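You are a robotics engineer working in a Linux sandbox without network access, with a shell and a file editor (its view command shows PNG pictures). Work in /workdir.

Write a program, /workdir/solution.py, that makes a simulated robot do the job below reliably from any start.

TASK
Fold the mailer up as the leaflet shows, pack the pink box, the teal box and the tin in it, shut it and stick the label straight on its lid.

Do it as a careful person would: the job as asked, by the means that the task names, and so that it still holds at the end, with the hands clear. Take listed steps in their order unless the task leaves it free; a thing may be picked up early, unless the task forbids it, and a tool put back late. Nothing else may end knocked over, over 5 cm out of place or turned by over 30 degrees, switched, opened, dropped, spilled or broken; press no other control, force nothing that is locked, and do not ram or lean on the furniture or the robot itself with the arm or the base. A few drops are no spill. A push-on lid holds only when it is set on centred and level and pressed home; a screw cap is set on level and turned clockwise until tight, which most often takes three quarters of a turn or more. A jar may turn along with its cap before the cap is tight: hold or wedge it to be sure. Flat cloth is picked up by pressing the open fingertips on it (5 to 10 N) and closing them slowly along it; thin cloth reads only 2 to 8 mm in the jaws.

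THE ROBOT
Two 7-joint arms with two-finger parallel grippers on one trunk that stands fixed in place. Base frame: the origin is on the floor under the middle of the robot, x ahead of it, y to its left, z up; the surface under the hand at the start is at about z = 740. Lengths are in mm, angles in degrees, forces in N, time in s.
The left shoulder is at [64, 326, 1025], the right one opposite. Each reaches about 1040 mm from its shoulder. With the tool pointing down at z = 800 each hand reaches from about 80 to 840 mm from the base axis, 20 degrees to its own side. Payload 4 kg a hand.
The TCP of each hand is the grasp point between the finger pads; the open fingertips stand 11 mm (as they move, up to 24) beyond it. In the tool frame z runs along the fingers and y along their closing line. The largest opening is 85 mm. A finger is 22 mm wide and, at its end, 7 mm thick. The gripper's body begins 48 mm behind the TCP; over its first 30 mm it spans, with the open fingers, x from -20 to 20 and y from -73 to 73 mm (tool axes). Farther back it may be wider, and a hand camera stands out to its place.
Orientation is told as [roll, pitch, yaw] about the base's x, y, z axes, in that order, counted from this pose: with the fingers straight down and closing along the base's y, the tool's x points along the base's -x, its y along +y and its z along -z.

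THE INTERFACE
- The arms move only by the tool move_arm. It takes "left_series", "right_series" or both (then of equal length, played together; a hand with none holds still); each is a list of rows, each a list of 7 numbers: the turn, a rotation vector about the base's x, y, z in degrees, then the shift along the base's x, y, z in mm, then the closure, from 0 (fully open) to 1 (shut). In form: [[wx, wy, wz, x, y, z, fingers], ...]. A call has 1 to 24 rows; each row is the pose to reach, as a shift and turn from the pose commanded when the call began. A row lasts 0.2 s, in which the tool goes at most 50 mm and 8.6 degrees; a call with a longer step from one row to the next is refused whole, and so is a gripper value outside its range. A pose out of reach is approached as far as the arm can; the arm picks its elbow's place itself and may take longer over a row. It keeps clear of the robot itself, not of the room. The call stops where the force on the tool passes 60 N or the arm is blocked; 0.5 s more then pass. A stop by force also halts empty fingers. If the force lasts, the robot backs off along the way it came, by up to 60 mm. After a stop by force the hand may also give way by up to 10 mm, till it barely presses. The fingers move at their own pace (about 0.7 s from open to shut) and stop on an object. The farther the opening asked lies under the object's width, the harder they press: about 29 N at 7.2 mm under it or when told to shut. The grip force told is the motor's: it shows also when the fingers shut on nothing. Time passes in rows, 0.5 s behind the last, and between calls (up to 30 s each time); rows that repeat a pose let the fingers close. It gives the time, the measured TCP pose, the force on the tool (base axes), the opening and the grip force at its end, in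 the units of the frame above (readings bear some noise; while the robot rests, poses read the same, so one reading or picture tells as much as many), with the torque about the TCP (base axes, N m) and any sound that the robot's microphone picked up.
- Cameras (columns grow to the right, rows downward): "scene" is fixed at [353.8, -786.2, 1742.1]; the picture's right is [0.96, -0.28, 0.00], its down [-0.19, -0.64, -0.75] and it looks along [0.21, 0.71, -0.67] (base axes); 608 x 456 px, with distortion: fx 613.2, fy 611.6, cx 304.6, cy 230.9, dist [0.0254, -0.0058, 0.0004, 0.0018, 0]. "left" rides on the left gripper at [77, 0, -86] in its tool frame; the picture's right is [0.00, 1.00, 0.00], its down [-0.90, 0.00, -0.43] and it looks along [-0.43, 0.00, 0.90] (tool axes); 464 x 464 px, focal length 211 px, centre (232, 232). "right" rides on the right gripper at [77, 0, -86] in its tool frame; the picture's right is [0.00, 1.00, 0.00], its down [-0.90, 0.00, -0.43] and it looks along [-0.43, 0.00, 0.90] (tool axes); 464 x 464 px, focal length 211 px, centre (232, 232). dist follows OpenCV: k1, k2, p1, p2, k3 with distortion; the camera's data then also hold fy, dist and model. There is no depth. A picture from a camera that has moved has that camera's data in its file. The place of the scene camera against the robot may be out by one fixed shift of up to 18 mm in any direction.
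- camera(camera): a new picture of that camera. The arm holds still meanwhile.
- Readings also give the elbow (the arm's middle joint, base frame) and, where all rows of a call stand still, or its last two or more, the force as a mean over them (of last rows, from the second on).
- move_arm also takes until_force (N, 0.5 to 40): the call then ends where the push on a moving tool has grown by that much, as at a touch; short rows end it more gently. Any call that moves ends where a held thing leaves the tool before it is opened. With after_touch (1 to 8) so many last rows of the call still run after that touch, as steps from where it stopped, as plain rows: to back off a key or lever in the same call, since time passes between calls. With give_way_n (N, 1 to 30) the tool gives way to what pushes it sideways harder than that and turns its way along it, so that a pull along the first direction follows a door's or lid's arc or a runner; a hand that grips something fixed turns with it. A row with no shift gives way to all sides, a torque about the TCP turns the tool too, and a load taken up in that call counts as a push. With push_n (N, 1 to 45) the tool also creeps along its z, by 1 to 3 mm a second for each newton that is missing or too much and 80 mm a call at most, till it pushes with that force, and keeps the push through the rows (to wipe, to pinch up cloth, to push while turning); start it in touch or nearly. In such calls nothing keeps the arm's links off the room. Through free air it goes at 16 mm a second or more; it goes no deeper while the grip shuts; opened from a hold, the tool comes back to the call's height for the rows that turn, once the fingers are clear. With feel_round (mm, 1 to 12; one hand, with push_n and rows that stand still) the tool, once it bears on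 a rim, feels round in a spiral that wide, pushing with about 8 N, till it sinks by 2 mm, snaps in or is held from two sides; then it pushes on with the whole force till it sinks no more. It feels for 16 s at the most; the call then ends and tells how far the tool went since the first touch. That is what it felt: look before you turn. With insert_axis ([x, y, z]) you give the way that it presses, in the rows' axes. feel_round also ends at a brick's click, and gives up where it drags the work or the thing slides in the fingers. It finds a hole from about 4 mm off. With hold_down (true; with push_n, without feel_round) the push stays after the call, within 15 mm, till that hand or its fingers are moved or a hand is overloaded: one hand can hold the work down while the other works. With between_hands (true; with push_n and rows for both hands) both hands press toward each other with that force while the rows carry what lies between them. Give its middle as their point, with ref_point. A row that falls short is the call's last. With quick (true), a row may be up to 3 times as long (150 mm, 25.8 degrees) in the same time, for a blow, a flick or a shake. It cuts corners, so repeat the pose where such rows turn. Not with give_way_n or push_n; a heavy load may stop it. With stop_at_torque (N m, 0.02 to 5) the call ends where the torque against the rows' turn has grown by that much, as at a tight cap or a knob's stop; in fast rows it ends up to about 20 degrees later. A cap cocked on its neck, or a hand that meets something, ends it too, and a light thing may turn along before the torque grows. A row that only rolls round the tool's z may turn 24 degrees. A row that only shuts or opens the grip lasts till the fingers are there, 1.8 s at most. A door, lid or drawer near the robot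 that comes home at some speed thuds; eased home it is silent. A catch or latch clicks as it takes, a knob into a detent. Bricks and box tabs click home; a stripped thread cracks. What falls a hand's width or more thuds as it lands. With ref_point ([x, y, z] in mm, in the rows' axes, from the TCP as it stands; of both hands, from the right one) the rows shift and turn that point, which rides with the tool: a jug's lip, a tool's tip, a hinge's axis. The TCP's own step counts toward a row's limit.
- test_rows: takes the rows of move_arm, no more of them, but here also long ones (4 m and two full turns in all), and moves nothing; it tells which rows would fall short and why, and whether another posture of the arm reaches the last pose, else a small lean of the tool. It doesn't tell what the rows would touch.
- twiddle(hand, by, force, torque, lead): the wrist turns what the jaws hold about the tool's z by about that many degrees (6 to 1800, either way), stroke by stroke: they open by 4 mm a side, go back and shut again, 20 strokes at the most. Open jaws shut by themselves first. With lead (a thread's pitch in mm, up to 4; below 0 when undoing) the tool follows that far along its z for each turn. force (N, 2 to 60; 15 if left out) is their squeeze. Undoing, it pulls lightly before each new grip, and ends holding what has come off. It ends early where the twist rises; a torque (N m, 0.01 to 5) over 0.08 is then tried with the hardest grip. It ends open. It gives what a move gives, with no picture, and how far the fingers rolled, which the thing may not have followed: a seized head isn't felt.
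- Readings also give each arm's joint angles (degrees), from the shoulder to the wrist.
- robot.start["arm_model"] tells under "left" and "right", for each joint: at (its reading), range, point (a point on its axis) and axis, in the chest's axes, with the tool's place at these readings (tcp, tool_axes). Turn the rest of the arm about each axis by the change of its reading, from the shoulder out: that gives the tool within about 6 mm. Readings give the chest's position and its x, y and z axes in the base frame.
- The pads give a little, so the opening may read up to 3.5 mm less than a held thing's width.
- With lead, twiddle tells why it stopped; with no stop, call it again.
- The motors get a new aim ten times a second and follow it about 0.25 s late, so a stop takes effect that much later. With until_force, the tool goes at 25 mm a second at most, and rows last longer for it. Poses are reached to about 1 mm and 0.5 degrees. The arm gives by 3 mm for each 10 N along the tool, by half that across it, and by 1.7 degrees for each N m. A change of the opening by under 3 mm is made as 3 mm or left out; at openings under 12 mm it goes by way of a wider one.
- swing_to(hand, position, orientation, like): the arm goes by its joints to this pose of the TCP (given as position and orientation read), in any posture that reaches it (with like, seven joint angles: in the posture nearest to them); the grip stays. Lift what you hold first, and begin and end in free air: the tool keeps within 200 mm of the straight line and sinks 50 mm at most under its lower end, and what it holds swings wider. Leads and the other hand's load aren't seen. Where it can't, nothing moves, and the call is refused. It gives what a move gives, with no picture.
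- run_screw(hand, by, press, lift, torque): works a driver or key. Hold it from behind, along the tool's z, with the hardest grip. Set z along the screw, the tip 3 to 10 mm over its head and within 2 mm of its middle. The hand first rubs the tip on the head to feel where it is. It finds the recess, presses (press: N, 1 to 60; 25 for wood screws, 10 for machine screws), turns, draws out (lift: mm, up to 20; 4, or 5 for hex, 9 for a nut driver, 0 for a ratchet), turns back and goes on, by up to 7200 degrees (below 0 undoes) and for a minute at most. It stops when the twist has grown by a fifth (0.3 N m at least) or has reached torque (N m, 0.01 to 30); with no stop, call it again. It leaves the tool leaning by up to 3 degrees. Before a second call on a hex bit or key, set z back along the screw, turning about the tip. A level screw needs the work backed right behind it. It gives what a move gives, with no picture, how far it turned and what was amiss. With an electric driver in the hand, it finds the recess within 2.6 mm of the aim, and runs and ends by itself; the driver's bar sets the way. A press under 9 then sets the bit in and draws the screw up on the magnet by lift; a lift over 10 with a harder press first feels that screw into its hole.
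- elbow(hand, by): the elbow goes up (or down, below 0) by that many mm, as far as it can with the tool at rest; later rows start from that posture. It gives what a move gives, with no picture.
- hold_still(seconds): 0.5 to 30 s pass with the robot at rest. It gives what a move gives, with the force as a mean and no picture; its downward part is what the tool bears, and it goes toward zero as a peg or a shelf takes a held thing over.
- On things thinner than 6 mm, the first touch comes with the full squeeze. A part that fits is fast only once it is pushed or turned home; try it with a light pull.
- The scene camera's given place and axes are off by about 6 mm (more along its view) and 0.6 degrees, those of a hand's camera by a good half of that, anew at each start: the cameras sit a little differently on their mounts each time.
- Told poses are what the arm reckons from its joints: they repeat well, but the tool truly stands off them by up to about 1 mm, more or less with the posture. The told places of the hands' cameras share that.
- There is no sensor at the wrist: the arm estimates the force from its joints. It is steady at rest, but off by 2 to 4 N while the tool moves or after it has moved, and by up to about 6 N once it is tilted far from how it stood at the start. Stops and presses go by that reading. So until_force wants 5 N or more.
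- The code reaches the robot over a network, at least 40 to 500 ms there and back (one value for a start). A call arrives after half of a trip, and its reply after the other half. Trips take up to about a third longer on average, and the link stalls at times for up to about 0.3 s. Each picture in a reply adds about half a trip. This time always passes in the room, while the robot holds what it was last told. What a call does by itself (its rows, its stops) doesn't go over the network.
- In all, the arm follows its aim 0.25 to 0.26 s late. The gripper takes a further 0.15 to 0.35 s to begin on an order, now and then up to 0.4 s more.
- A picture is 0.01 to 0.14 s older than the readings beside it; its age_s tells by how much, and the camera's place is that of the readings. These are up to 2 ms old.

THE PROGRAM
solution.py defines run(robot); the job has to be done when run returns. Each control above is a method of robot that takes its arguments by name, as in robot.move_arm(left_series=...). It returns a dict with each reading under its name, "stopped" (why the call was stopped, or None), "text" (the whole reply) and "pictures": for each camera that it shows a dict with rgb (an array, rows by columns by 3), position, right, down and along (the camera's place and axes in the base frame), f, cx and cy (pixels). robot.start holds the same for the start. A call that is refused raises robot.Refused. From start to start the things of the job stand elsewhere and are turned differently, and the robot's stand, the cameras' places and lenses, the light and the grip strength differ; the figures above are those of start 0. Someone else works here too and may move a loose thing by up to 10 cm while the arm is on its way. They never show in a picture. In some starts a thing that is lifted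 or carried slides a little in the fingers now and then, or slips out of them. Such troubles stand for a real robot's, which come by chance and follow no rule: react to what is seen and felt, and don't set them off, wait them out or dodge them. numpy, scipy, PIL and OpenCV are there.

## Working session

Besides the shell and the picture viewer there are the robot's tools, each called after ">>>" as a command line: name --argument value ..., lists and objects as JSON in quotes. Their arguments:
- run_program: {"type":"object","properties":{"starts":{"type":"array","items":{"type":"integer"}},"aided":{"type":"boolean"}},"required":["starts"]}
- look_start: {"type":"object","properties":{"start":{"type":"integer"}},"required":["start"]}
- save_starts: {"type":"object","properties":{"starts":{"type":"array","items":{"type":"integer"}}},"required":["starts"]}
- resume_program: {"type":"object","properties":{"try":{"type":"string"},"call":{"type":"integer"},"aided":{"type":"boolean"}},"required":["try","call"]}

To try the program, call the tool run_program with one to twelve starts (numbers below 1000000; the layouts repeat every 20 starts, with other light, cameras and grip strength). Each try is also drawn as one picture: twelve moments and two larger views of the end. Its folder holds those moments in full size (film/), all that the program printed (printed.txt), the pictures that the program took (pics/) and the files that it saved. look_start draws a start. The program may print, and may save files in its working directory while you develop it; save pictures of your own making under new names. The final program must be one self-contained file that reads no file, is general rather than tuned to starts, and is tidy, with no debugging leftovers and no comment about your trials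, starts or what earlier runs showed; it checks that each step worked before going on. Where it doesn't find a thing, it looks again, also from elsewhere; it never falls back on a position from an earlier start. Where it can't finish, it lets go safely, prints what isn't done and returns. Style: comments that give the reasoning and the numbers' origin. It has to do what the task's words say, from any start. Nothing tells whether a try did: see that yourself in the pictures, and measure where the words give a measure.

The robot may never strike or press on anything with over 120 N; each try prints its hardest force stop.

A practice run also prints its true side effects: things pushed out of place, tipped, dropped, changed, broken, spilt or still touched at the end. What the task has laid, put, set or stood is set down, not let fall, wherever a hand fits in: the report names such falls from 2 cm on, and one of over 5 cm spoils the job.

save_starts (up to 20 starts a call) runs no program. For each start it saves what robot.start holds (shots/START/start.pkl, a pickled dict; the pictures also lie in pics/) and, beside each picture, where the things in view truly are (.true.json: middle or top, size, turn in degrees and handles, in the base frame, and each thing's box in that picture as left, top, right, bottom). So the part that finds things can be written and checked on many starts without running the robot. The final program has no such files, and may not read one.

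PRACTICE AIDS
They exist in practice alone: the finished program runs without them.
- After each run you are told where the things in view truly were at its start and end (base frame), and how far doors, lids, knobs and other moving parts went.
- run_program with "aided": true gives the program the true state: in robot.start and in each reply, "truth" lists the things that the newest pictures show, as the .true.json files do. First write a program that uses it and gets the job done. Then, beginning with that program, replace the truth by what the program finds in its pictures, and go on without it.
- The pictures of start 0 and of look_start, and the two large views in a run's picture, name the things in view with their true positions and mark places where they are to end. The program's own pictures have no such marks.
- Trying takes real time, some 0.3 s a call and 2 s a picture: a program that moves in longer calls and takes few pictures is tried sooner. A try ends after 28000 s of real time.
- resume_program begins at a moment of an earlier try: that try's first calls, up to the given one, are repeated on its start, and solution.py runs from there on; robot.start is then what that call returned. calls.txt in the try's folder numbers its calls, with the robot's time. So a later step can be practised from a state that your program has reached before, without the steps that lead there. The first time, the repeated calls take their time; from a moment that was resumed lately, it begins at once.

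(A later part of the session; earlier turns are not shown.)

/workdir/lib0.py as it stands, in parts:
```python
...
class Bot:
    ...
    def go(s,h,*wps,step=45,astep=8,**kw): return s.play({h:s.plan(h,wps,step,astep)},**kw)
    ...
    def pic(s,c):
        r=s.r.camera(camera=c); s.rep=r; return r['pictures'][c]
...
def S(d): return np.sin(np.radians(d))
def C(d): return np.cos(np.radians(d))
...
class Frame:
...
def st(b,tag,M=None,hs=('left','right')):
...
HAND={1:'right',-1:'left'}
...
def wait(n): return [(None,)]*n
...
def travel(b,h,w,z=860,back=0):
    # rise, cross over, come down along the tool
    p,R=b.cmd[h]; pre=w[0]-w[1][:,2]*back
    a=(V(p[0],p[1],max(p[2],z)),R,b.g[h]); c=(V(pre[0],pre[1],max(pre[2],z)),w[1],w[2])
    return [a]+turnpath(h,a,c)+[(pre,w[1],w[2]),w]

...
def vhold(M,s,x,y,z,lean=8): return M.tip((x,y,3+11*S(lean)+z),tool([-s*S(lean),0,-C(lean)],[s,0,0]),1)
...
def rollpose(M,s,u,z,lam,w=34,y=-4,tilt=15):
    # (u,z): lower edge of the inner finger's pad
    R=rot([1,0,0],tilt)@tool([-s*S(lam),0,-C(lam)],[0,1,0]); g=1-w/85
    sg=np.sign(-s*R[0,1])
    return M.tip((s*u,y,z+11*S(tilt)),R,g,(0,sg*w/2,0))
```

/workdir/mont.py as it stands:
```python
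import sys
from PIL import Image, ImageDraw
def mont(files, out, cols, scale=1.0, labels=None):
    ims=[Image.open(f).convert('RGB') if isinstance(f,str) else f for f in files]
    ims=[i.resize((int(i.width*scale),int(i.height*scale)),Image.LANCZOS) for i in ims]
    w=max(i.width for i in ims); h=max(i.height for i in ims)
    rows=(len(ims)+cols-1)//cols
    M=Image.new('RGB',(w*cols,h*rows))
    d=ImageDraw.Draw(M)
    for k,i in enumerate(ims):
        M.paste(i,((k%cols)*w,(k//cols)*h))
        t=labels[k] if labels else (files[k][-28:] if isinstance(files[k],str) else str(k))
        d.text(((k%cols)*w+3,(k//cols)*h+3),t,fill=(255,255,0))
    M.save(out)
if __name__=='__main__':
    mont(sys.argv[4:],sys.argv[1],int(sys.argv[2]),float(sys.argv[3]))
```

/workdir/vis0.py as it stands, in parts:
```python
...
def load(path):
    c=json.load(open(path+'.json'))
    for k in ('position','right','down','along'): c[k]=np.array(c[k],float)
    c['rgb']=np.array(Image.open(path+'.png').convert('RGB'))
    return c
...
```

```bash
cd /workdir; ls; ls runs | tail -5; cat lib0.py
```

```text
L.py
exp
kin0.py
lib0.py
mont.py
pics
runs
shots
solution.py
start0
v
vis0.py
023_start18
024_start18
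025_start18
026_start18
027_start18
import numpy as np, cv2, time
from scipy.spatial.transform import Rotation as Rot, Slerp
np.set_printoptions(precision=1, suppress=True, linewidth=200)
R0 = np.diag([-1.0, 1.0, -1.0])
def rpy2R(o): return Rot.from_euler('xyz', o, degrees=True).as_matrix() @ R0
def R2rpy(R): return Rot.from_matrix(R @ R0.T).as_euler('xyz', degrees=True)
def rot(axis, deg):
    a=np.asarray(axis,float); return Rot.from_rotvec(a/np.linalg.norm(a)*np.radians(deg)).as_matrix()
def Rz(d): return rot([0,0,1],d)
def unit(v): v=np.asarray(v,float); return v/np.linalg.norm(v)
def V(*a): return np.array(a,float)
CAMP=V(77,0,-86); CAMR=np.array([[0,1,0],[-0.9035,0,-0.4286],[-0.4286,0,0.9035]]).T  # columns right, down, along in tool
class Bot:
    def __init__(s, robot):
        s.r=robot; s.last=robot.start; s.cmd={}; s.g={}
        for h in ('left','right'):
            s.sync(h); s.g[h]=float(np.clip(1-s.last[h+'_finger_gap']/85,0,1))
    def pose(s,h): return np.array(s.last[h+'_position'],float), rpy2R(s.last[h+'_orientation'])
    def sync(s,h): s.cmd[h]=s.pose(h)
    def force(s,h): return np.array(s.last[h+'_contact_force'])
    def plan(s,h,wps,step=45,astep=8):
        p,R=s.cmd[h]; g=s.g[h]; out=[]
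        for w in wps:
            p1=p if w[0] is None else np.asarray(w[0],float); R1=R if len(w)<2 or w[1] is None else w[1]; g1=g if len(w)<3 or w[2] is None else w[2]
            rv=Rot.from_matrix(R1@R.T).as_rotvec()
            n=max(1,int(np.ceil(max(np.linalg.norm(p1-p)/step,np.degrees(np.linalg.norm(rv))/astep)-1e-6)))
            for k in range(1,n+1):
                out.append((p+(p1-p)*k/n, Rot.from_rotvec(rv*k/n).as_matrix()@R, g1))
            p,R,g=p1,R1,g1
        return out
    def play(s,paths,**kw):
        n=max(len(v) for v in paths.values())
        paths={h:v+[v[-1]]*(n-len(v)) for h,v in paths.items()}
        for i in range(0,n,24):
            a={}
            for h,v in paths.items():
                p0,R0_=s.cmd[h]
                a[h+'_series']=[[*map(float,np.degrees(Rot.from_matrix(R@R0_.T).as_rotvec())),*map(float,p-p0),float(g)] for p,R,g in v[i:i+24]]
            s.last=s.r.move_arm(**a,**kw)
            for h,v in paths.items():
                p,R,g=v[i:i+24][-1]; s.cmd[h]=(p,R); s.g[h]=g
            s.notes()
            if 'out of reach' in s.last['text']:
                for h in paths:
                    if h+' hand out of reach' in s.last['text']: s.sync(h)
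            if s.last['stopped']:
                for h in paths: s.sync(h)
                if 'left the tool' in s.last['stopped'] and not kw.get('until_force'):
                    row=int(s.last['stopped'].split('row ')[1].split()[0])
                    return s.play({h:s.plan(h,v[i+row-1:]) for h,v in paths.items()},**kw)
                break
        return s.last
    def notes(s):
        for l in s.last['text'].split('\n'):
            if not l.startswith(('t:','left_','right_','chest','left joints','right joints','stops so far')): print('  NOTE',l[:260])
    def go(s,h,*wps,step=45,astep=8,**kw): return s.play({h:s.plan(h,wps,step,astep)},**kw)
    def go2(s,l,r,step=45,astep=8,**kw): return s.play({'left':s.plan('left',l,step,astep),'right':s.plan('right',r,step,astep)},**kw)
    def swing(s,h,p,R,like=None):
        kw={} if like is None else dict(like=[float(x) for x in like])
        s.last=s.r.swing_to(hand=h,position=[float(x) for x in p],orientation=[float(x) for x in R2rpy(R)],**kw); s.sync(h)
    def pic(s,c):
        r=s.r.camera(camera=c); s.rep=r; return r['pictures'][c]
    def show(s,tag,hs=('left','right')):
        L=s.last
        print(tag,'t',L['t'],' | '.join(f"{h} p{np.array(L[h+'_position'])} o{np.array(L[h+'_orientation'])} F{np.array(L[h+'_contact_force'])} gap {L[h+'_finger_gap']} j{np.array(L[h+'_joint angles']).round(0)}" for h in hs))
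def campose(eye,target,up=(0,0,1)):
    al=unit(np.asarray(target,float)-eye); rt=unit(np.cross(al,up)); dn=np.cross(al,rt)
    R=np.c_[rt,dn,al]@CAMR.T
    R=Rot.from_matrix(R).as_matrix()
    return np.asarray(eye,float)-R@CAMP, R
def tool(z,x):
    z=unit(z); x=np.asarray(x,float); x=unit(x-(x@z)*z); return np.c_[x,np.cross(z,x),z]
def S(d): return np.sin(np.radians(d))
def C(d): return np.cos(np.radians(d))
def tipz(g):
    # fingertip beyond TCP: parallelogram link of 57 mm
    gap=85*(1-g); return np.sqrt(57.15**2-(gap/2-5.5)**2)-32.7
class Frame:
    def __init__(s,o,yaw): s.o=np.asarray(o,float); s.yaw=yaw; s.R=Rz(yaw)
    def p(s,*v): return s.o+s.R@(V(*v) if len(v)==3 else np.asarray(v[0],float))
    def inv(s,p): return s.R.T@(np.asarray(p,float)-s.o)
    def tip(s,t,Rm,g=1.0,off=(0,0,0)):
        R=s.R@Rm; return (s.p(t)-R@(V(0,0,tipz(g))+np.asarray(off,float)),R,g)
def truth(b,rep=None):
    return {t['name']:t for t in (rep or b.last)['truth']}
SH={'mailer front wall':'FW','mailer back wall':'BW','mailer lid':'LID','mailer tuck flap':'TK'}
for sd,c in (('left','l'),('right','r')):
    for n,k in (('front ear','FE'),('back ear','BE'),('outer wall','OW'),('wall top','WT'),('inner wall','IW'),('lid wing','WG')): SH[f'mailer {sd} {n}']=c+k
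def st(b,tag,M=None,hs=('left','right')):
    T=truth(b) if 'truth' in b.last else {}
    s=f"{tag} t{b.last['t']:.0f} "
    if 'mailer' in T: m=T['mailer']; s+=f"M{[int(x) for x in m['centre']]},{m['yaw']:.0f},{m['tilt']:.0f} "
    s+=' '.join(f"{SH[n]}={T[n]['now']:.0f}" for n in SH if n in T and abs(T[n]['now'])>=0.5)
    for h in hs:
        p,R=b.pose(h); t=p+R@V(0,0,tipz(1-b.last[h+'_finger_gap']/85))
        F=b.force(h)
        if M: t=M.inv(t); F=M.R.T@F
        s+=f" |{h[0]} {t} F{F.round(0)}"
    for k in b.last:
        if 'sound' in k or 'heard' in k: s+=f' {k}:{b.last[k]}'
    print(s)
def trueM(b):
    m=truth(b)['mailer']; return Frame([m['centre'][0],m['centre'][1],740],m['yaw'])
HAND={1:'right',-1:'left'}
def pinchR(d,a,phi,camside=1):
    # tool z runs against d, leaning by phi toward a; camera on the upper side (away from a) if camside=1
    d=unit(d); a=unit(a)
    return tool(-(d*C(phi)+a*S(phi)), camside*(d*S(phi)-a*C(phi)))
def FWpinch(M,s,th,x=40,r=18,phi=40,g=1.0,dz=0,dn=0):
    d=V(0,-C(th),S(th)); n=V(0,S(th),C(th))
    return M.tip(V(s*x,-49.5,1.5+dz)+d*r+n*dn,pinchR(d,V(s,0,0),phi),g)
def holdR(s,lean=45): return tool([-s*S(lean),0,-C(lean)],[-s,0,0])
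def hold(M,s,x,y,press,g=0.12,lean=45): return M.tip((s*x,y,3+11*S(lean)-press),holdR(s,lean),g)
def wait(n): return [(None,)]*n
def arc(f,a0,a1,step=6): return [f(a) for a in np.linspace(a0,a1,max(1,int(np.ceil(abs(a1-a0)/step)))+1)[1:]]
SHOULDER={'left':V(62,330),'right':V(62,-330)}
def split(h,p,R):
    z=R[:,2]; ax=np.cross([0,0,-1],z); n=np.linalg.norm(ax)
    tl=ax/n*np.arctan2(n,-z[2]) if n>1e-9 else np.zeros(3)
    x=Rot.from_rotvec(-tl).as_matrix()@R[:,0]
    w=(p-310*z)[:2]-SHOULDER[h]; az=np.degrees(np.arctan2(w[1],w[0]))
    psi=np.degrees(np.arctan2(x[1],x[0]))
    return tl,az+(psi-az+180)%360-180
def join(tl,psi): return Rot.from_rotvec(tl).as_matrix()@tool([0,0,-1],[C(psi),S(psi),0])
def turnpath(h,a,w):
    t0,y0=split(h,a[0],a[1]); t1,y1=split(h,w[0],w[1])
    n=max(1,int(np.ceil((abs(y1-y0)+np.degrees(np.linalg.norm(t1-t0)))/24)))
    return [(a[0]+(w[0]-a[0])*k/n,join(t0+(t1-t0)*k/n,y0+(y1-y0)*k/n),w[2]) for k in range(1,n+1)]
def travel(b,h,w,z=860,back=0):
    # rise, cross over, come down along the tool
    p,R=b.cmd[h]; pre=w[0]-w[1][:,2]*back
    a=(V(p[0],p[1],max(p[2],z)),R,b.g[h]); c=(V(pre[0],pre[1],max(pre[2],z)),w[1],w[2])
    return [a]+turnpath(h,a,c)+[(pre,w[1],w[2]),w]

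def flift(b,h,M,P,n,L,pen,amax,g=0.4,tilt=7,cam=1,trace=(),off_=True):
    n=unit(n); RR=tool(-n*S(tilt)+V(0,0,-C(tilt)),cam*np.cross([0,0,-1],n))
    sg=np.sign(RR[:,1]@n); off=(0,sg*85*(1-g)/2,0); z0=7*S(tilt)
    T=lambda u,z: M.tip(V(*P)+n*u+V(0,0,z),RR,g,off)
    A=lambda a:T((L-pen)*C(a)-L,z0-1+(L-pen)*S(a)+3*min(1,a/10))
    b.go(h,*travel(b,h,T(8,8),z=830))
    b.go(h,T(7,z0-1),T(-pen,z0-1),step=3); st(b,'push',M)
    a0=0
    for a in list(trace)+[amax]:
        b.go(h,*arc(A,a0,a,5)); a0=a; st(b,' arc%d'%a,M,[h])
    if off_: b.go(h,T(-L+L*C(amax)+5,L+15),step=10); st(b,' off',M,[])
def wallpinch(M,hinge,u,a,th,x,r,phi,g,dn=0,cam=1):
    # hinge: point on the crease; u: flat direction of the flap; a: along the crease toward the hand's side
    u=V(*u); a=V(*a); d=u*C(th)+V(0,0,S(th)); n=-u*S(th)+V(0,0,C(th))
    return M.tip(V(*hinge)+a*x+d*r+n*dn,pinchR(d,a,phi,cam),g)
def FWp(M,s,th,x,r,phi,g=1,dz=0,**k): return wallpinch(M,(0,-49.5,1.5+dz),(0,-1,0),(s,0,0),th,x,r,phi,g,**k)
def home(b):
    swingn(b,'left',(V(480,260,950),tool([0,0,-1],[0,-1,0])))
    swingn(b,'right',(V(480,-200,950),tool([0,0,-1],[0,1,0])))
def IWp(M,s,th,y=0,r=26,phi=0,g=1,cam=1,dz=0): return wallpinch(M,(s*149.3,0,1.5+dz),(s,0,0),(0,-1,0),th,-y,r,phi,g,cam=cam)
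def wallaxes(f,th):
    # f=-1 front wall, +1 back wall: returns hinge point, direction up the wall, inner normal
    return V(0,f*49.5,1.5),V(0,f*C(th),S(th)),V(0,-f*S(th),C(th))
def earp(M,s,f,th,be,e,r,phi,g=1,dz=0,dx=0):
    H,d,n=wallaxes(f,th); E=V(s,0,0)*C(be)+n*S(be)
    return M.tip(H+V(s*(90+dx),0,dz)+E*e+d*r,pinchR(d,E,phi),g)
def grab_floor(b,s,M,x,y,press=15):
    h=HAND[s]
    b.go(h,*travel(b,h,hold(M,s,x,y,-10),z=830))
    b.go(h,hold(M,s,x,y,press),step=6)
def leave_floor(b,s,M,x,y):
    b.go(HAND[s],hold(M,s,x,y,-15),hold(M,s,x+130,y,-130))

def lerp(f,a,b,step=6):
    a=V(*a); b=V(*b); n=max(1,int(np.ceil(np.abs(b-a).max()/step)))
    return [f(*(a+(b-a)*k/n)) for k in range(1,n+1)]
def BWp(M,s,th,x,r,phi,g=1,dy=0,dz=0,**k): return wallpinch(M,(0,49.5+dy,1.5+dz),(0,1,0),(s,0,0),th,x,r,phi,g,**k)
def vhold(M,s,x,y,z,lean=8): return M.tip((x,y,3+11*S(lean)+z),tool([-s*S(lean),0,-C(lean)],[s,0,0]),1)
def vgrab(b,s,M,x,y,press=9):
    h=HAND[s]
    b.go(h,*travel(b,h,vhold(M,s,x,y,10),z=860))
    b.go(h,vhold(M,s,x,y,-press),step=6)
def vleave(b,s,M,x,y):
    b.go(HAND[s],vhold(M,s,x,y,70),vhold(M,s,x+s*170,y-60,150))
def Wp(M,s,f,th,x,r,phi,g=1,dz=0,**k): return wallpinch(M,(0,f*49.5,1.5+dz),(0,f,0),(s,0,0),th,x,r,phi,g,**k)
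def raise_wall(b,M,f,lift=True):
    s=-1; h='left'; hy=-15 if f>0 else 5
    vgrab(b,1,M,45,hy); st(b,'hold',M,['right'])
    if lift: flift(b,h,M,(-133,f*69,0),(-1,0,0),43,5,80,cam=f)
    P=lambda th,be,**k:earp(M,s,f,th,be,17,21,68,**k)
    b.go(h,*travel(b,h,P(0,80,g=0.1,dx=4),z=810,back=35)); b.show('',[h])
    b.go(h,P(0,80),*wait(3)); st(b,'pinch',M,[h]); print(b.last[h+'_finger_gap'])
    K=[(0,80),(5,65),(35,45),(65,20),(85,0),(85,-12),(85,0)]
    b.go(h,*sum((lerp(P,a,c) for a,c in zip(K,K[1:])),[])); st(b,'up',M,[h]); b.show('',[h])
    F=lambda th,**k:Wp(M,s,f,th,84,27,50,**k)
    b.go(h,P(85,0,g=0.85),*wait(3),F(85,g=0.85,dn=3),step=10,astep=5)
    b.go(h,F(85),*wait(3)); st(b,'regrip',M,[h]); print(b.last[h+'_finger_gap'])
    vleave(b,1,M,45,hy)
    b.go(h,*arc(lambda a:F(a,dz=-2),85,134)); st(b,'over',M,[h]); b.show('',[h])
    b.go(h,*wait(10),*arc(F,134,78)); st(b,'back',M,[h])
    w=F(78,g=0.7)
    b.go(h,w,*wait(4),(w[0]-w[1][:,2]*70,w[1],0.7),step=15); b.pic('scene'); st(b,'off',M,[])
def park(b,h,x=(1,0,0),force=False):
    s=1 if h=='left' else -1; w=(V(470,s*270,980),tool([0,0,-1],x),b.g[h])
    p,R=b.cmd[h]
    b.go(h,(V(p[0],p[1],max(p[2],900)),),(w[0],))
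    swingn(b,h,w)
def ears(b,M,s,th=(73,70)):
    h=HAND[s]; R=holdR(s,35)
    for f,t in ((-1,th[0]),(1,th[1])):
        def P(be,off=12,z=22): 
            u=27*C(be)+off*S(be); v=27*S(be)-off*C(be)
            return M.tip((s*(90+u),f*(53-v),z),R,1)
        w=P(0,32)
        b.go(h,*travel(b,h,w,z=830,back=60)); 
        b.go(h,P(0),*arc(P,0,140,10)); st(b,'ear',M,[h])
        w=P(50); b.go(h,*arc(P,140,50,15),(w[0]-w[1][:,2]*80,),step=20); st(b,' off',M,[])
def rollpose(M,s,u,z,lam,w=34,y=-4,tilt=15):
    # (u,z): lower edge of the inner finger's pad
    R=rot([1,0,0],tilt)@tool([-s*S(lam),0,-C(lam)],[0,1,0]); g=1-w/85
    sg=np.sign(-s*R[0,1])
    return M.tip((s*u,y,z+11*S(tilt)),R,g,(0,sg*w/2,0))
```

```bash
cd /workdir; cat kin0.py; for i in 17 18 19 20; do echo "--- e$i"; cat exp/e$i.py; done; cat vis0.py
```

```text
class Arm:
    def __init__(s,start,h):
        m=start['arm_model'][h]; s.h=h
        s.at=np.array(m['at']); s.lo,s.hi=np.array(m['range']).T
        c=np.array(start['chest position']); A=np.array(start['chest axes']).T
        s.pt=np.array(m['point'])@A.T+c; s.ax=np.array(m['axis'])@A.T; s.ax/=np.linalg.norm(s.ax,axis=1)[:,None]
        s.tcp=A@np.array(m['tcp'])+c; s.R=Rot.from_matrix(A@np.array(m['tool_axes']).T).as_matrix()
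        s.K=[np.array([[0,-a[2],a[1]],[a[2],0,-a[0]],[-a[1],a[0],0]]) for a in s.ax]; s.K2=[k@k for k in s.K]
    def fk(s,q):
        R=np.eye(3); t=np.zeros(3); P=np.zeros((7,3)); A=np.zeros((7,3)); d=np.radians(np.asarray(q)-s.at)
        for i in range(7):
            P[i]=R@s.pt[i]+t; A[i]=R@s.ax[i]
            Ri=np.eye(3)+np.sin(d[i])*s.K[i]+(1-np.cos(d[i]))*s.K2[i]
            t=t+R@(s.pt[i]-Ri@s.pt[i]); R=R@Ri
        return R@s.tcp+t,R@s.R,P,A
    def ik(s,q,p,R,it=30,clip=True):
        q=np.array(q,float)
        for _ in range(it):
            p0,R_,P,A=s.fk(q)
            e=np.r_[(p-p0)/300,cv2.Rodrigues(R@R_.T)[0].ravel()]
            if np.abs(e).max()<2e-4: break
            J=np.vstack([np.cross(A,p0-P).T/300,A.T])
            dq=J.T@np.linalg.solve(J@J.T+1e-3*np.eye(6),e)
            q+=np.degrees(dq*min(1,0.4/np.abs(dq).max()))
            if clip: q=np.clip(q,s.lo,s.hi)
        return q,np.abs(e).max()
    def margin(s,q): return np.minimum(q-s.lo,s.hi-q)
    def postures(s,p,R,n=60,seed=0):
        rng=np.random.default_rng(seed); out=[]
        for _ in range(n):
            q,e=s.ik(rng.uniform(s.lo,s.hi)*0.8,p,R,40)
            if e<1e-3: out.append(q)
        return out
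def natural(A,p,R,flip=False):
    best=None
    for j7 in (-120,0,120):
        for j5,j6 in (((0,50),) if not flip else ((120,-50),(-120,-50))):
            q,e=A.ik([0,45,0,80,j5,j6,j7],p,R,40)
            if e<1e-3 and (best is None or A.margin(q).min()>A.margin(best).min()): best=q
    return best
def swingn(b,h,w,like=None,flip=False):
    A=Arm(b.r.start,h)
    q=natural(A,w[0],w[1],flip) if like is None else like
    b.swing(h,w[0],w[1],q); print('swing',h,None if q is None else np.round(q),np.round(b.last[h+'_joint angles']))
--- e17
def run(robot):
    b=Bot(robot); b.pic('scene'); M=Frame([630,-2,740],-86)
    vgrab(b,1,M,45,0); st(b,'hold',M,['right'])
    flift(b,'left',M,(-133,-69,0),(-1,0,0),43,5,80,cam=1)
    def P(be,e=17,**k):
        w=earp(M,-1,-1,0,be,e,22,90,**k); return (w[0],w[1]@Rz(180),w[2])
    b.go('left',*travel(b,'left',P(80,g=0.1,dx=4),z=810,back=35)); b.show('',['left'])
    b.go('left',P(80),*wait(3)); st(b,'pinch',M,['left'])
    vleave(b,1,M,45,0)
    M=Frame([570,0,740],-90)
    b.go('left',P(80),step=15); st(b,'dragged',M,['left'])
    b.go('left',*arc(P,80,55),P(55,g=0.8),*wait(3),P(55,e=70,g=0.8)); b.pic('scene'); st(b,'left',M,['left'])
    raise_wall(b,trueM(b),-1,False)
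    raise_wall(b,trueM(b),1)
--- e18
def run(robot):
    b=Bot(robot); M=trueM(b)
    park(b,'left')
    raise_wall(b,M,1)
    park(b,'left')
--- e19
def run(robot):
    b=Bot(robot); b.pic('scene'); M=Frame([565,-12.5,740],-93.5); s=-1; h=HAND[s]
    vgrab(b,-s,M,-s*60,0,12); st(b,'hold',M,[HAND[-s]])
    ears(b,M,s)
    flift(b,h,M,(s*194.5,-24,0),(s,0,0),101,5,84,cam=-s,trace=(15,30,60))
    P=lambda *a,**k:rollpose(M,s,*a,**k)
    b.go(h,*travel(b,h,P(200,50,20),z=870)); b.pic(h); st(b,'beside',M,[h]); b.show('',[h])
    for q in ((150,72,20),(115,80,20),(100,80,20),(82,76,20),(72,67,20),(67,55,20),(67,44,20),(68,30,8),(70,18,0)):
        b.go(h,P(*q),step=8,astep=4); st(b,str(q),M,[h])
    b.pic(h); b.pic(HAND[-s])
    b.go(h,P(90,18,0,w=0),*wait(5),step=5); st(b,'shut',M,[h]); print(b.last[h+'_finger_gap'])
    b.go(h,P(75,18,0,w=30),*wait(4),P(75,110,0,w=30)); b.pic(h);  st(b,'off',M,[h])
--- e20
def run(robot):
    b=Bot(robot); M=Frame([565,-12.2,740],-93.7); s=-1; h=HAND[s]
    b.cmd['right']=vhold(M,1,60,0,-12)[:2]; b.g['right']=1
    P=lambda *a,**k:rollpose(M,s,*a,**k)
    b.go(h,*travel(b,h,P(200,34,35),z=870)); st(b,'beside',M,[h]); b.show('',[h])
    E=lambda th,r:(93.4+r*C(th)-1.6,1.5+r*S(th)-23,35)
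    b.go(h,P(*E(33,101)),P(*E(42,101)),P(*E(52,101)),step=6); st(b,'52',M,[h])
    for q in ((138,62,35),(118,68,35),(99,70,35),(85,70,35),(74,64,35),(67,52,35),(67,42,30),(68,30,15),(70,18,0)):
        b.go(h,P(*q),step=6,astep=4); st(b,str(q),M,[h])
    b.pic(h); b.pic(HAND[-s])
    b.go(h,P(90,18,0,w=0),*wait(5),step=5); st(b,'shut',M,[h]); print(b.last[h+'_finger_gap'])
    b.go(h,P(75,18,0,w=30),*wait(4),P(75,110,0,w=30)); b.pic(h);  st(b,'off',M,[h])
import json, numpy as np, cv2
from PIL import Image
def load(path):
    c=json.load(open(path+'.json'))
    for k in ('position','right','down','along'): c[k]=np.array(c[k],float)
    c['rgb']=np.array(Image.open(path+'.png').convert('RGB'))
    return c
def ray(c,u,v):
    x=(u-c['cx'])/c['f']; y=(v-c['cy'])/c.get('fy',c['f'])
    d=c['along']+x*c['right']+y*c['down']; return d/np.linalg.norm(d)
def hit(c,u,v,z):
    d=ray(c,u,v); return c['position']+d*(z-c['position'][2])/d[2]
def tri(obs):
    A=np.zeros((3,3)); b=np.zeros(3)
    for c,u,v in obs:
        d=ray(c,u,v); M=np.eye(3)-np.outer(d,d); A+=M; b+=M@c['position']
    return np.linalg.solve(A,b)
def proj(c,P):
    d=np.asarray(P,float)-c['position']; z=d@c['along']; x=d@c['right']/z; y=d@c['down']/z
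    if 'dist' in c:
        k1,k2,p1,p2,k3=c['dist']; r2=x*x+y*y; f=1+k1*r2+k2*r2*r2+k3*r2**3
        x,y=x*f+2*p1*x*y+p2*(r2+2*x*x), y*f+p1*(r2+2*y*y)+2*p2*x*y
    return np.stack([c['cx']+c['f']*x,c['cy']+c.get('fy',c['f'])*y],-1),z
def warp(c,o,ex,ey,w,h):
    X,Y=np.meshgrid(np.arange(w),np.arange(h))
    P=np.asarray(o,float)+X[...,None]*np.asarray(ex,float)+Y[...,None]*np.asarray(ey,float)
    uv,z=proj(c,P)
    return cv2.remap(c['rgb'],uv[...,0].astype(np.float32),uv[...,1].astype(np.float32),cv2.INTER_CUBIC)
```

View /workdir/start0/pics/000_scene.png

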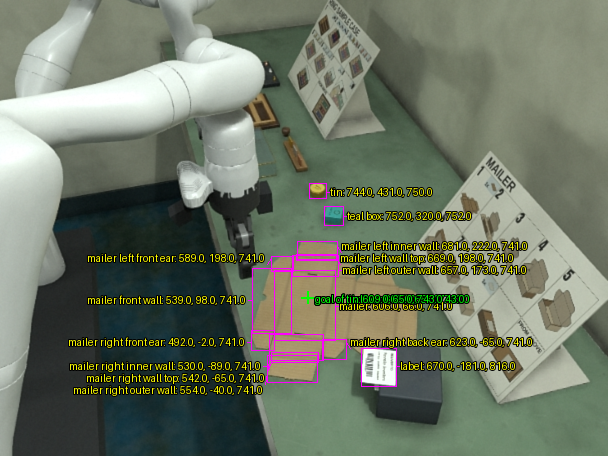

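```bash
cd /workdir; ls v | tail -30; ls runs/027_start18/pics runs/027_start18/film; cat runs/027_start18/printed.txt | cut -c1-220; python3 -c "
import json
for t in json.load(open('shots/0/pics/000_scene.true.json')) if isinstance(json.load(open('shots/0/pics/000_scene.true.json')),list) else [json.load(open('shots/0/pics/000_scene.true.json'))]: print(str(t)[:3000])"
```

```text
a.png
leaf.png
runs/027_start18/film:
00_144s.png
01_154s.png
02_154s.png
03_165s.png
04_175s.png
05_186s.png
06_186s.png
07_198s.png
08_209s.png
09_222s.png
10_222s.png
11_223s.png

runs/027_start18/pics:
106_left.json
106_left.png
107_right.json
107_right.png
112_left.json
112_left.png
beside t195 M[565, -12, 741],-94,0 FW=67 BW=64 |l [-214.    -0.9   27.9] F[ 0.  3. -0.]
 t 195.2 left p[573.9 215.  786.3] o[ 35.   15.1 176.1] F[ 3.  -0.4 -0.4] gap 34.4 j[-37.  60. -47. 102.   4.  24.  15.]
52 t198 M[565, -12, 741],-94,0 FW=67 BW=64 lFE=70 lOW=53 lWT=3 lIW=2 |l [-168.    -1.1   51.5] F[ 1.  1. -1.]
(138, 62, 35) t199 M[565, -12, 741],-94,0 FW=66 BW=63 lFE=75 lOW=61 lWT=4 lIW=3 |l [-152.6   -1.    55.5] F[-1.  3. -1.]
(118, 68, 35) t201 M[565, -12, 741],-94,0 BW=63 lFE=82 lBE=82 lOW=75 lWT=5 lIW=4 |l [-132.    -1.4   61.7] F[-1.  4. -1.]
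(99, 70, 35) t202 M[565, -12, 741],-94,0 BW=63 lFE=88 lBE=88 lOW=88 lWT=5 lIW=4 |l [-113.8   -0.7   63.3] F[-2.  4. -2.]
(85, 70, 35) t203 M[565, -12, 741],-94,0 BW=63 lFE=104 lBE=103 lOW=96 lWT=8 lIW=5 |l [-99.7  -0.3  63.8] F[-2.  2. -1.]
(74, 64, 35) t205 M[565, -12, 741],-94,0 BW=63 lFE=116 lBE=112 lOW=100 lWT=19 lIW=11 |l [-88.9  -0.5  59.7] F[-4.  5.  3.]
(67, 52, 35) t206 M[565, -12, 741],-94,0 BW=62 lFE=117 lBE=115 lOW=101 lWT=54 lIW=11 |l [-81.3  -0.1  49. ] F[-2.  4.  4.]
(67, 42, 30) t207 M[565, -12, 741],-94,0 BW=62 lFE=121 lBE=120 lOW=102 lWT=64 lIW=26 |l [-80.5  -0.6  42.7] F[-0.  4.  9.]
(68, 30, 15) t209 M[565, -12, 741],-94,0 BW=63 lFE=124 lBE=123 lOW=103 lWT=63 lIW=28 |l [-77.7  -1.   45.2] F[ 1. -1. 22.]
(70, 18, 0) t211 M[565, -12, 741],-94,0 BW=58 lFE=84 lBE=97 lOW=80 lWT=69 lIW=32 |l [-85.4  -0.7  28.5] F[0. 5. 6.]
shut t214 M[565, -12, 741],-94,0 BW=59 lFE=82 lBE=94 lOW=78 lWT=70 lIW=32 |l [-87.6  -2.1  28.2] F[2. 5. 7.]
48.4
  NOTE stopped in row 7 (left hand): the held thing left the tool; the commanded pose is now the measured one
off t223 M[565, -12, 741],-94,0 FW=59 BW=60 lFE=70 lWT=41 lIW=15 |l [-89.5  -3.9 112.1] F[ 0.  3. -0.]
{'time_s': 0.0, 'things': [{'name': 'mailer', 'centre': [606.0, 66.0, 741.0], 'size': [186.0, 99.0, 3.0], 'yaw': -116.0, 'tilt': 0, 'foot_top_z': [740.0, 743.0], 'box': [274, 270, 335, 340]}, {'name': 'pink box', 'centre': [514.0, 333.0, 752.0], 'size': [42.0, 42.0, 24.0], 'yaw': 168.0, 'tilt': 0, 'foot_top_z': [740.0, 764.0]}, {'name': 'mailer inside', 'top': [609.0, 65.0, 743.0], 'size': [142.0, 72.0], 'yaw': -116.0}, {'name': 'teal box', 'centre': [752.0, 320.0, 752.0], 'size': [42.0, 42.0, 24.0], 'yaw': -117.0, 'tilt': 0, 'foot_top_z': [740.0, 764.0], 'box': [324, 206, 343, 225]}, {'name': 'tin', 'centre': [744.0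, 431.0, 750.0], 'size': [44.0, 44.0, 21.0], 'yaw': 116.0, 'tilt': 0, 'foot_top_z': [740.0, 761.0], 'box': [309, 183, 326, 198]}, {'name': 'label', 'centre': [670.0, -181.0, 816.0], 'size': [76.0, 60.0, 0.0], 'yaw': -114.0, 'tilt': 0, 'foot_top_z': [815.0, 816.0], 'box': [361, 348, 396, 386]}, {'name': 'mailer left front ear', 'centre': [589.0, 198.0, 741.0], 'handles': [[599.0, 211.0, 741.0]], 'moves': 'turns', 'axis': [0.9, -0.43, 0.0], 'pivot': [577.0, 180.0, 741.0], 'now': -0.0, 'shut_open': [90.0, 0.0], 'box': [271, 256, 293, 271]}, {'name': 'mailer right inner wall', 'centre': [530.0, -89.0, 741.0], 'handles': [[523.0, -104.0, 741.0]], 'moves': 'turns', 'axis': [-0.9, 0.43, 0.0], 'pivot': [541.0, -68.0, 741.0], 'now': 0.0, 'shut_open': [90.0, 0.0], 'box': [267, 355, 317, 382]}, {'name': 'mailer right front ear', 'centre': [492.0, -2.0, 741.0], 'handles': [[488.0, -19.0, 741.0]], 'moves': 'turns', 'axis': [-0.9, 0.43, 0.0], 'pivot': [499.0, 18.0, 741.0], 'now': -0.0, 'shut_open': [90.0, 0.0], 'box': [251, 330, 274, 350]}, {'name': 'mailer right wall top', 'centre': [542.0, -65.0, 741.0], 'moves': 'turns', 'axis': [-0.9, 0.43, 0.0], 'pivot': [544.0, -62.0, 741.0], 'now': 0.0, 'shut_open': [90.0, 0.0], 'box': [271, 352, 318, 362]}, {'name': 'mailer right outer wall', 'centre': [554.0, -40.0, 741.0], 'moves': 'turns', 'axis': [-0.9, 0.43, 0.0], 'pivot': [565.0, -18.0, 741.0], 'now': -0.0, 'shut_open': [90.0, 0.0], 'box': [269, 334, 323, 360]}, {'name': 'mailer front wall', 'centre': [539.0, 98.0, 741.0], 'moves': 'turns', 'axis': [0.43, 0.9, 0.0], 'pivot': [561.0, 88.0, 741.0], 'now': 0.0, 'shut_open': [90.0, 0.0], 'box': [252, 268, 291, 333]}, {'name': 'mailer right back ear', 'centre': [623.0, -65.0, 741.0], 'handles': [[612.0, -78.0, 741.0]], 'moves': 'turns', 'axis':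 [-0.9, 0.43, 0.0], 'pivot': [634.0, -47.0, 741.0], 'now': 0.0, 'shut_open': [90.0, 0.0], 'box': [322, 339, 346, 359]}, {'name': 'mailer left wall top', 'centre': [669.0, 198.0, 741.0], 'moves': 'turns', 'axis': [0.9, -0.43, 0.0], 'pivot': [668.0, 194.0, 741.0], 'now': 0.0, 'shut_open': [90.0, 0.0], 'box': [296, 254, 336, 260]}, {'name': 'mailer left outer wall', 'centre': [657.0, 173.0, 741.0], 'moves': 'turns', 'axis': [0.9, -0.43, 0.0], 'pivot': [646.0, 150.0, 741.0], 'now': -0.0, 'shut_open': [90.0, 0.0], 'box': [292, 255, 338, 276]}, {'name': 'mailer left inner 
```

```bash
cd /workdir; python3 mont.py v/a.png 3 1 runs/027_start18/pics/106_left.png runs/027_start18/pics/107_right.png runs/027_start18/pics/112_left.png; tail -25 runs/027_start18/calls.txt | cut -c1-200
```

```text
58 178.6 s move_arm
59 183.8 s move_arm
60 185.8 s move_arm
61 187.1 s move_arm
62 188.4 s move_arm
63 190.2 s move_arm
64 191.9 s move_arm
65 192.9 s move_arm
66 195.2 s move_arm
67 197.9 s move_arm
68 199.2 s move_arm
69 200.6 s move_arm
70 202.1 s move_arm
71 203.4 s move_arm
72 204.7 s move_arm
73 205.9 s move_arm
74 207.0 s move_arm
75 209.1 s move_arm
76 211.1 s move_arm
77 211.2 s camera
78 211.5 s camera
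79 213.5 s move_arm
80 221.9 s move_arm
81 223.0 s move_arm
82 223.1 s camera
```

View /workdir/v/a.png

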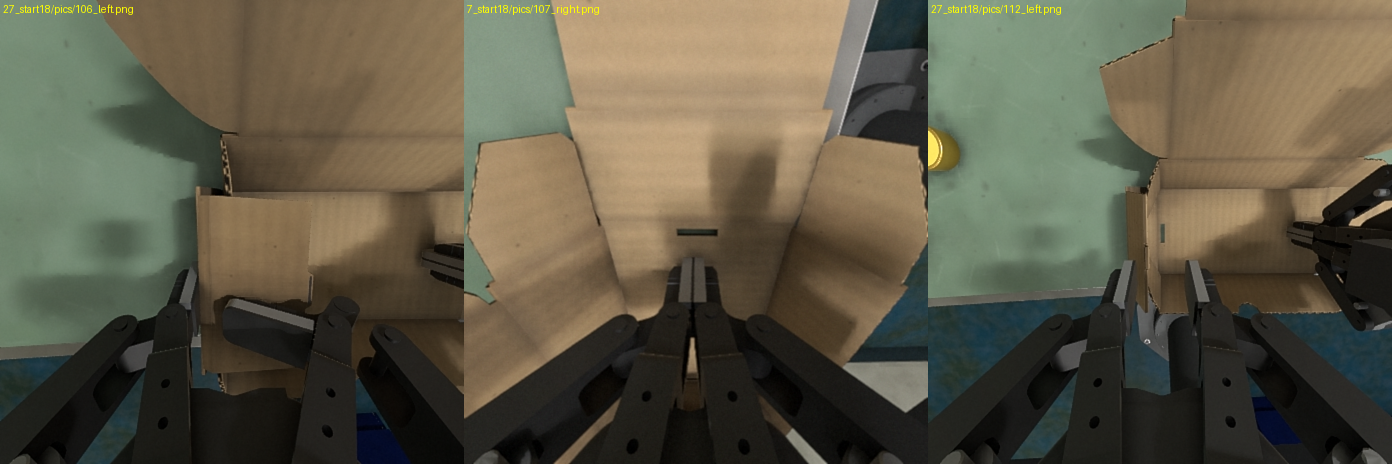

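View /workdir/v/leaf.png

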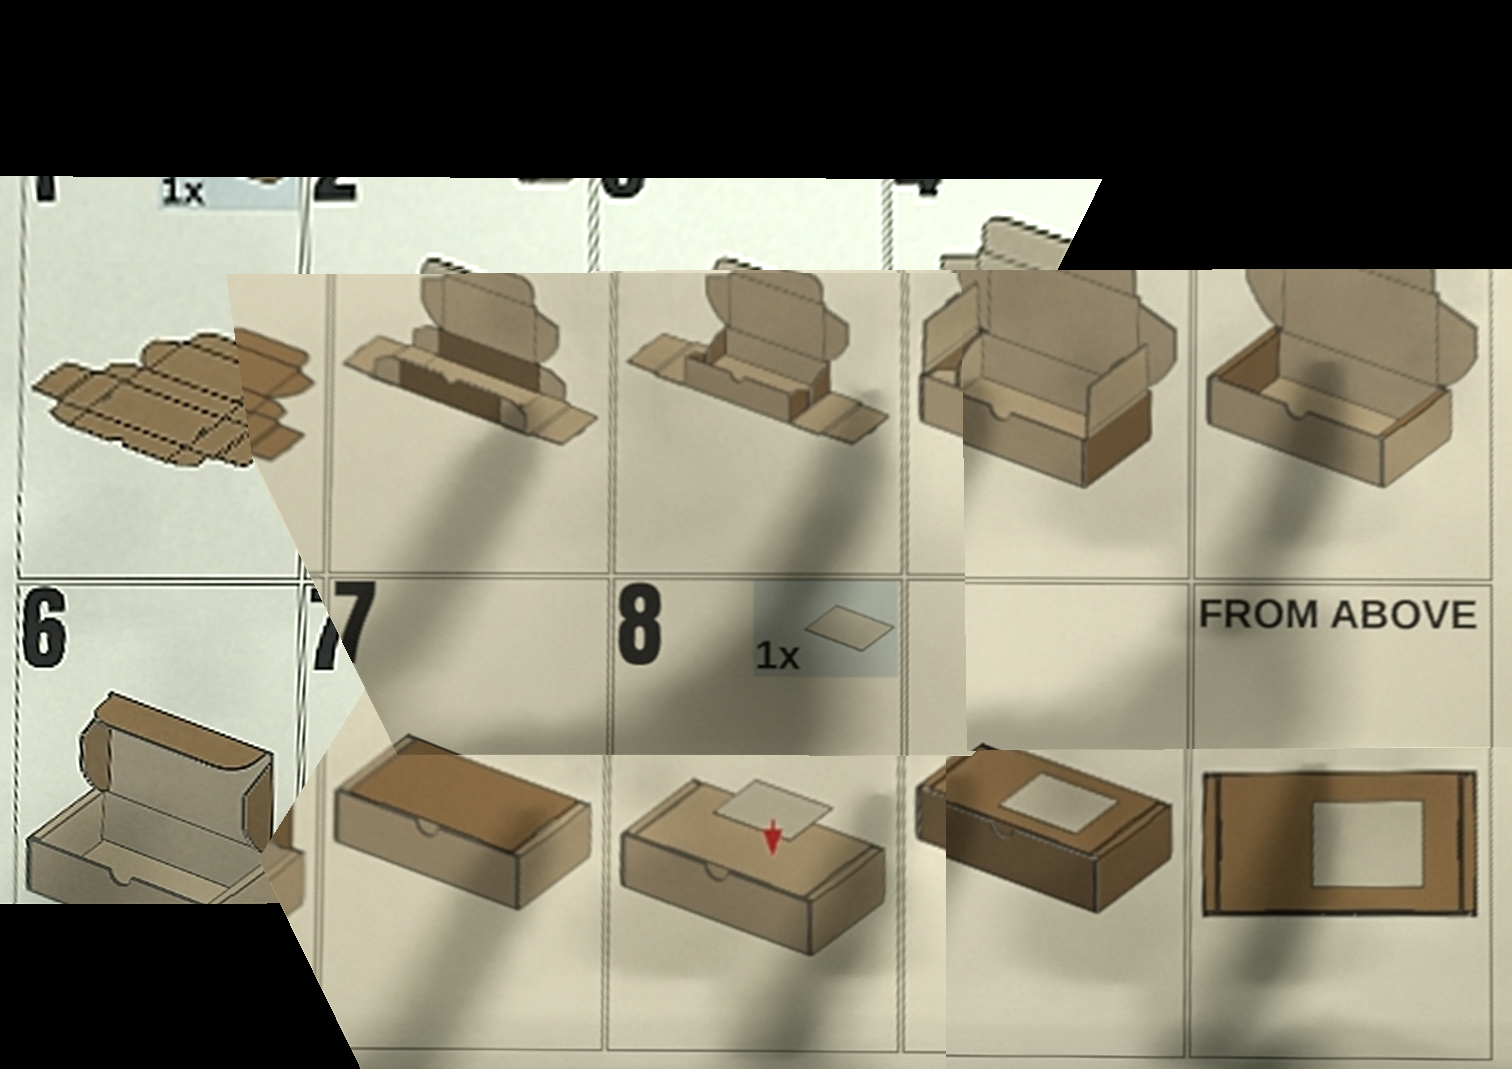

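```bash
cd /workdir; cat > exp/e21.py <<'E'
def run(robot):
    b=Bot(robot); M=Frame([565,-12.2,740],-93.7); s=-1; h=HAND[s]
    b.cmd['right']=vhold(M,1,60,0,-12)[:2]; b.g['right']=1
    P=lambda *a,w=58,**k:rollpose(M,s,*a,w=w,**k)
    b.go(h,*travel(b,h,P(200,42,25),z=870)); st(b,'beside',M,[h])
    E=lambda th,r=92:(93.4+r*C(th)+1.5*S(th)+6.3,1.5+r*S(th)-1.5*C(th)-3,25)
    b.go(h,*[P(*E(t)) for t in (33,42,52,62,72,82,90)],step=6); st(b,'90',M,[h])
    for q in ((76,87,25),(60,76,25),(53,66,22),(56,56,18),(58,46,12),(60,36,6),(61,23,0)):
        b.go(h,P(*q),step=6,astep=4); st(b,str(q),M,[h])
    b.pic(h)
    for w in (40,28,18,0):
        b.go(h,(None,None,1-w/85),*wait(3)); st(b,'w%d'%w,M,[h]); print(b.last[h+'_finger_gap'],b.last[h+'_grasp_force'])
    b.pic(h)
    b.go(h,(None,None,0.6),*wait(4),P(73,90,0,w=34)); b.pic(h);  st(b,'off',M,[h])
E
cat lib0.py kin0.py exp/e21.py > solution.py
```

```text
(no output)
```

>>> resume_program --try "026" --call 65 --aided true

```text
refused: try: one of 016_start18, 017_start18, 018_start9, 019_start18, 020_start18, 021_start18, 022_start18, 023_start18, 024_start18, 025_start18, 026_start18, 027_start18
```

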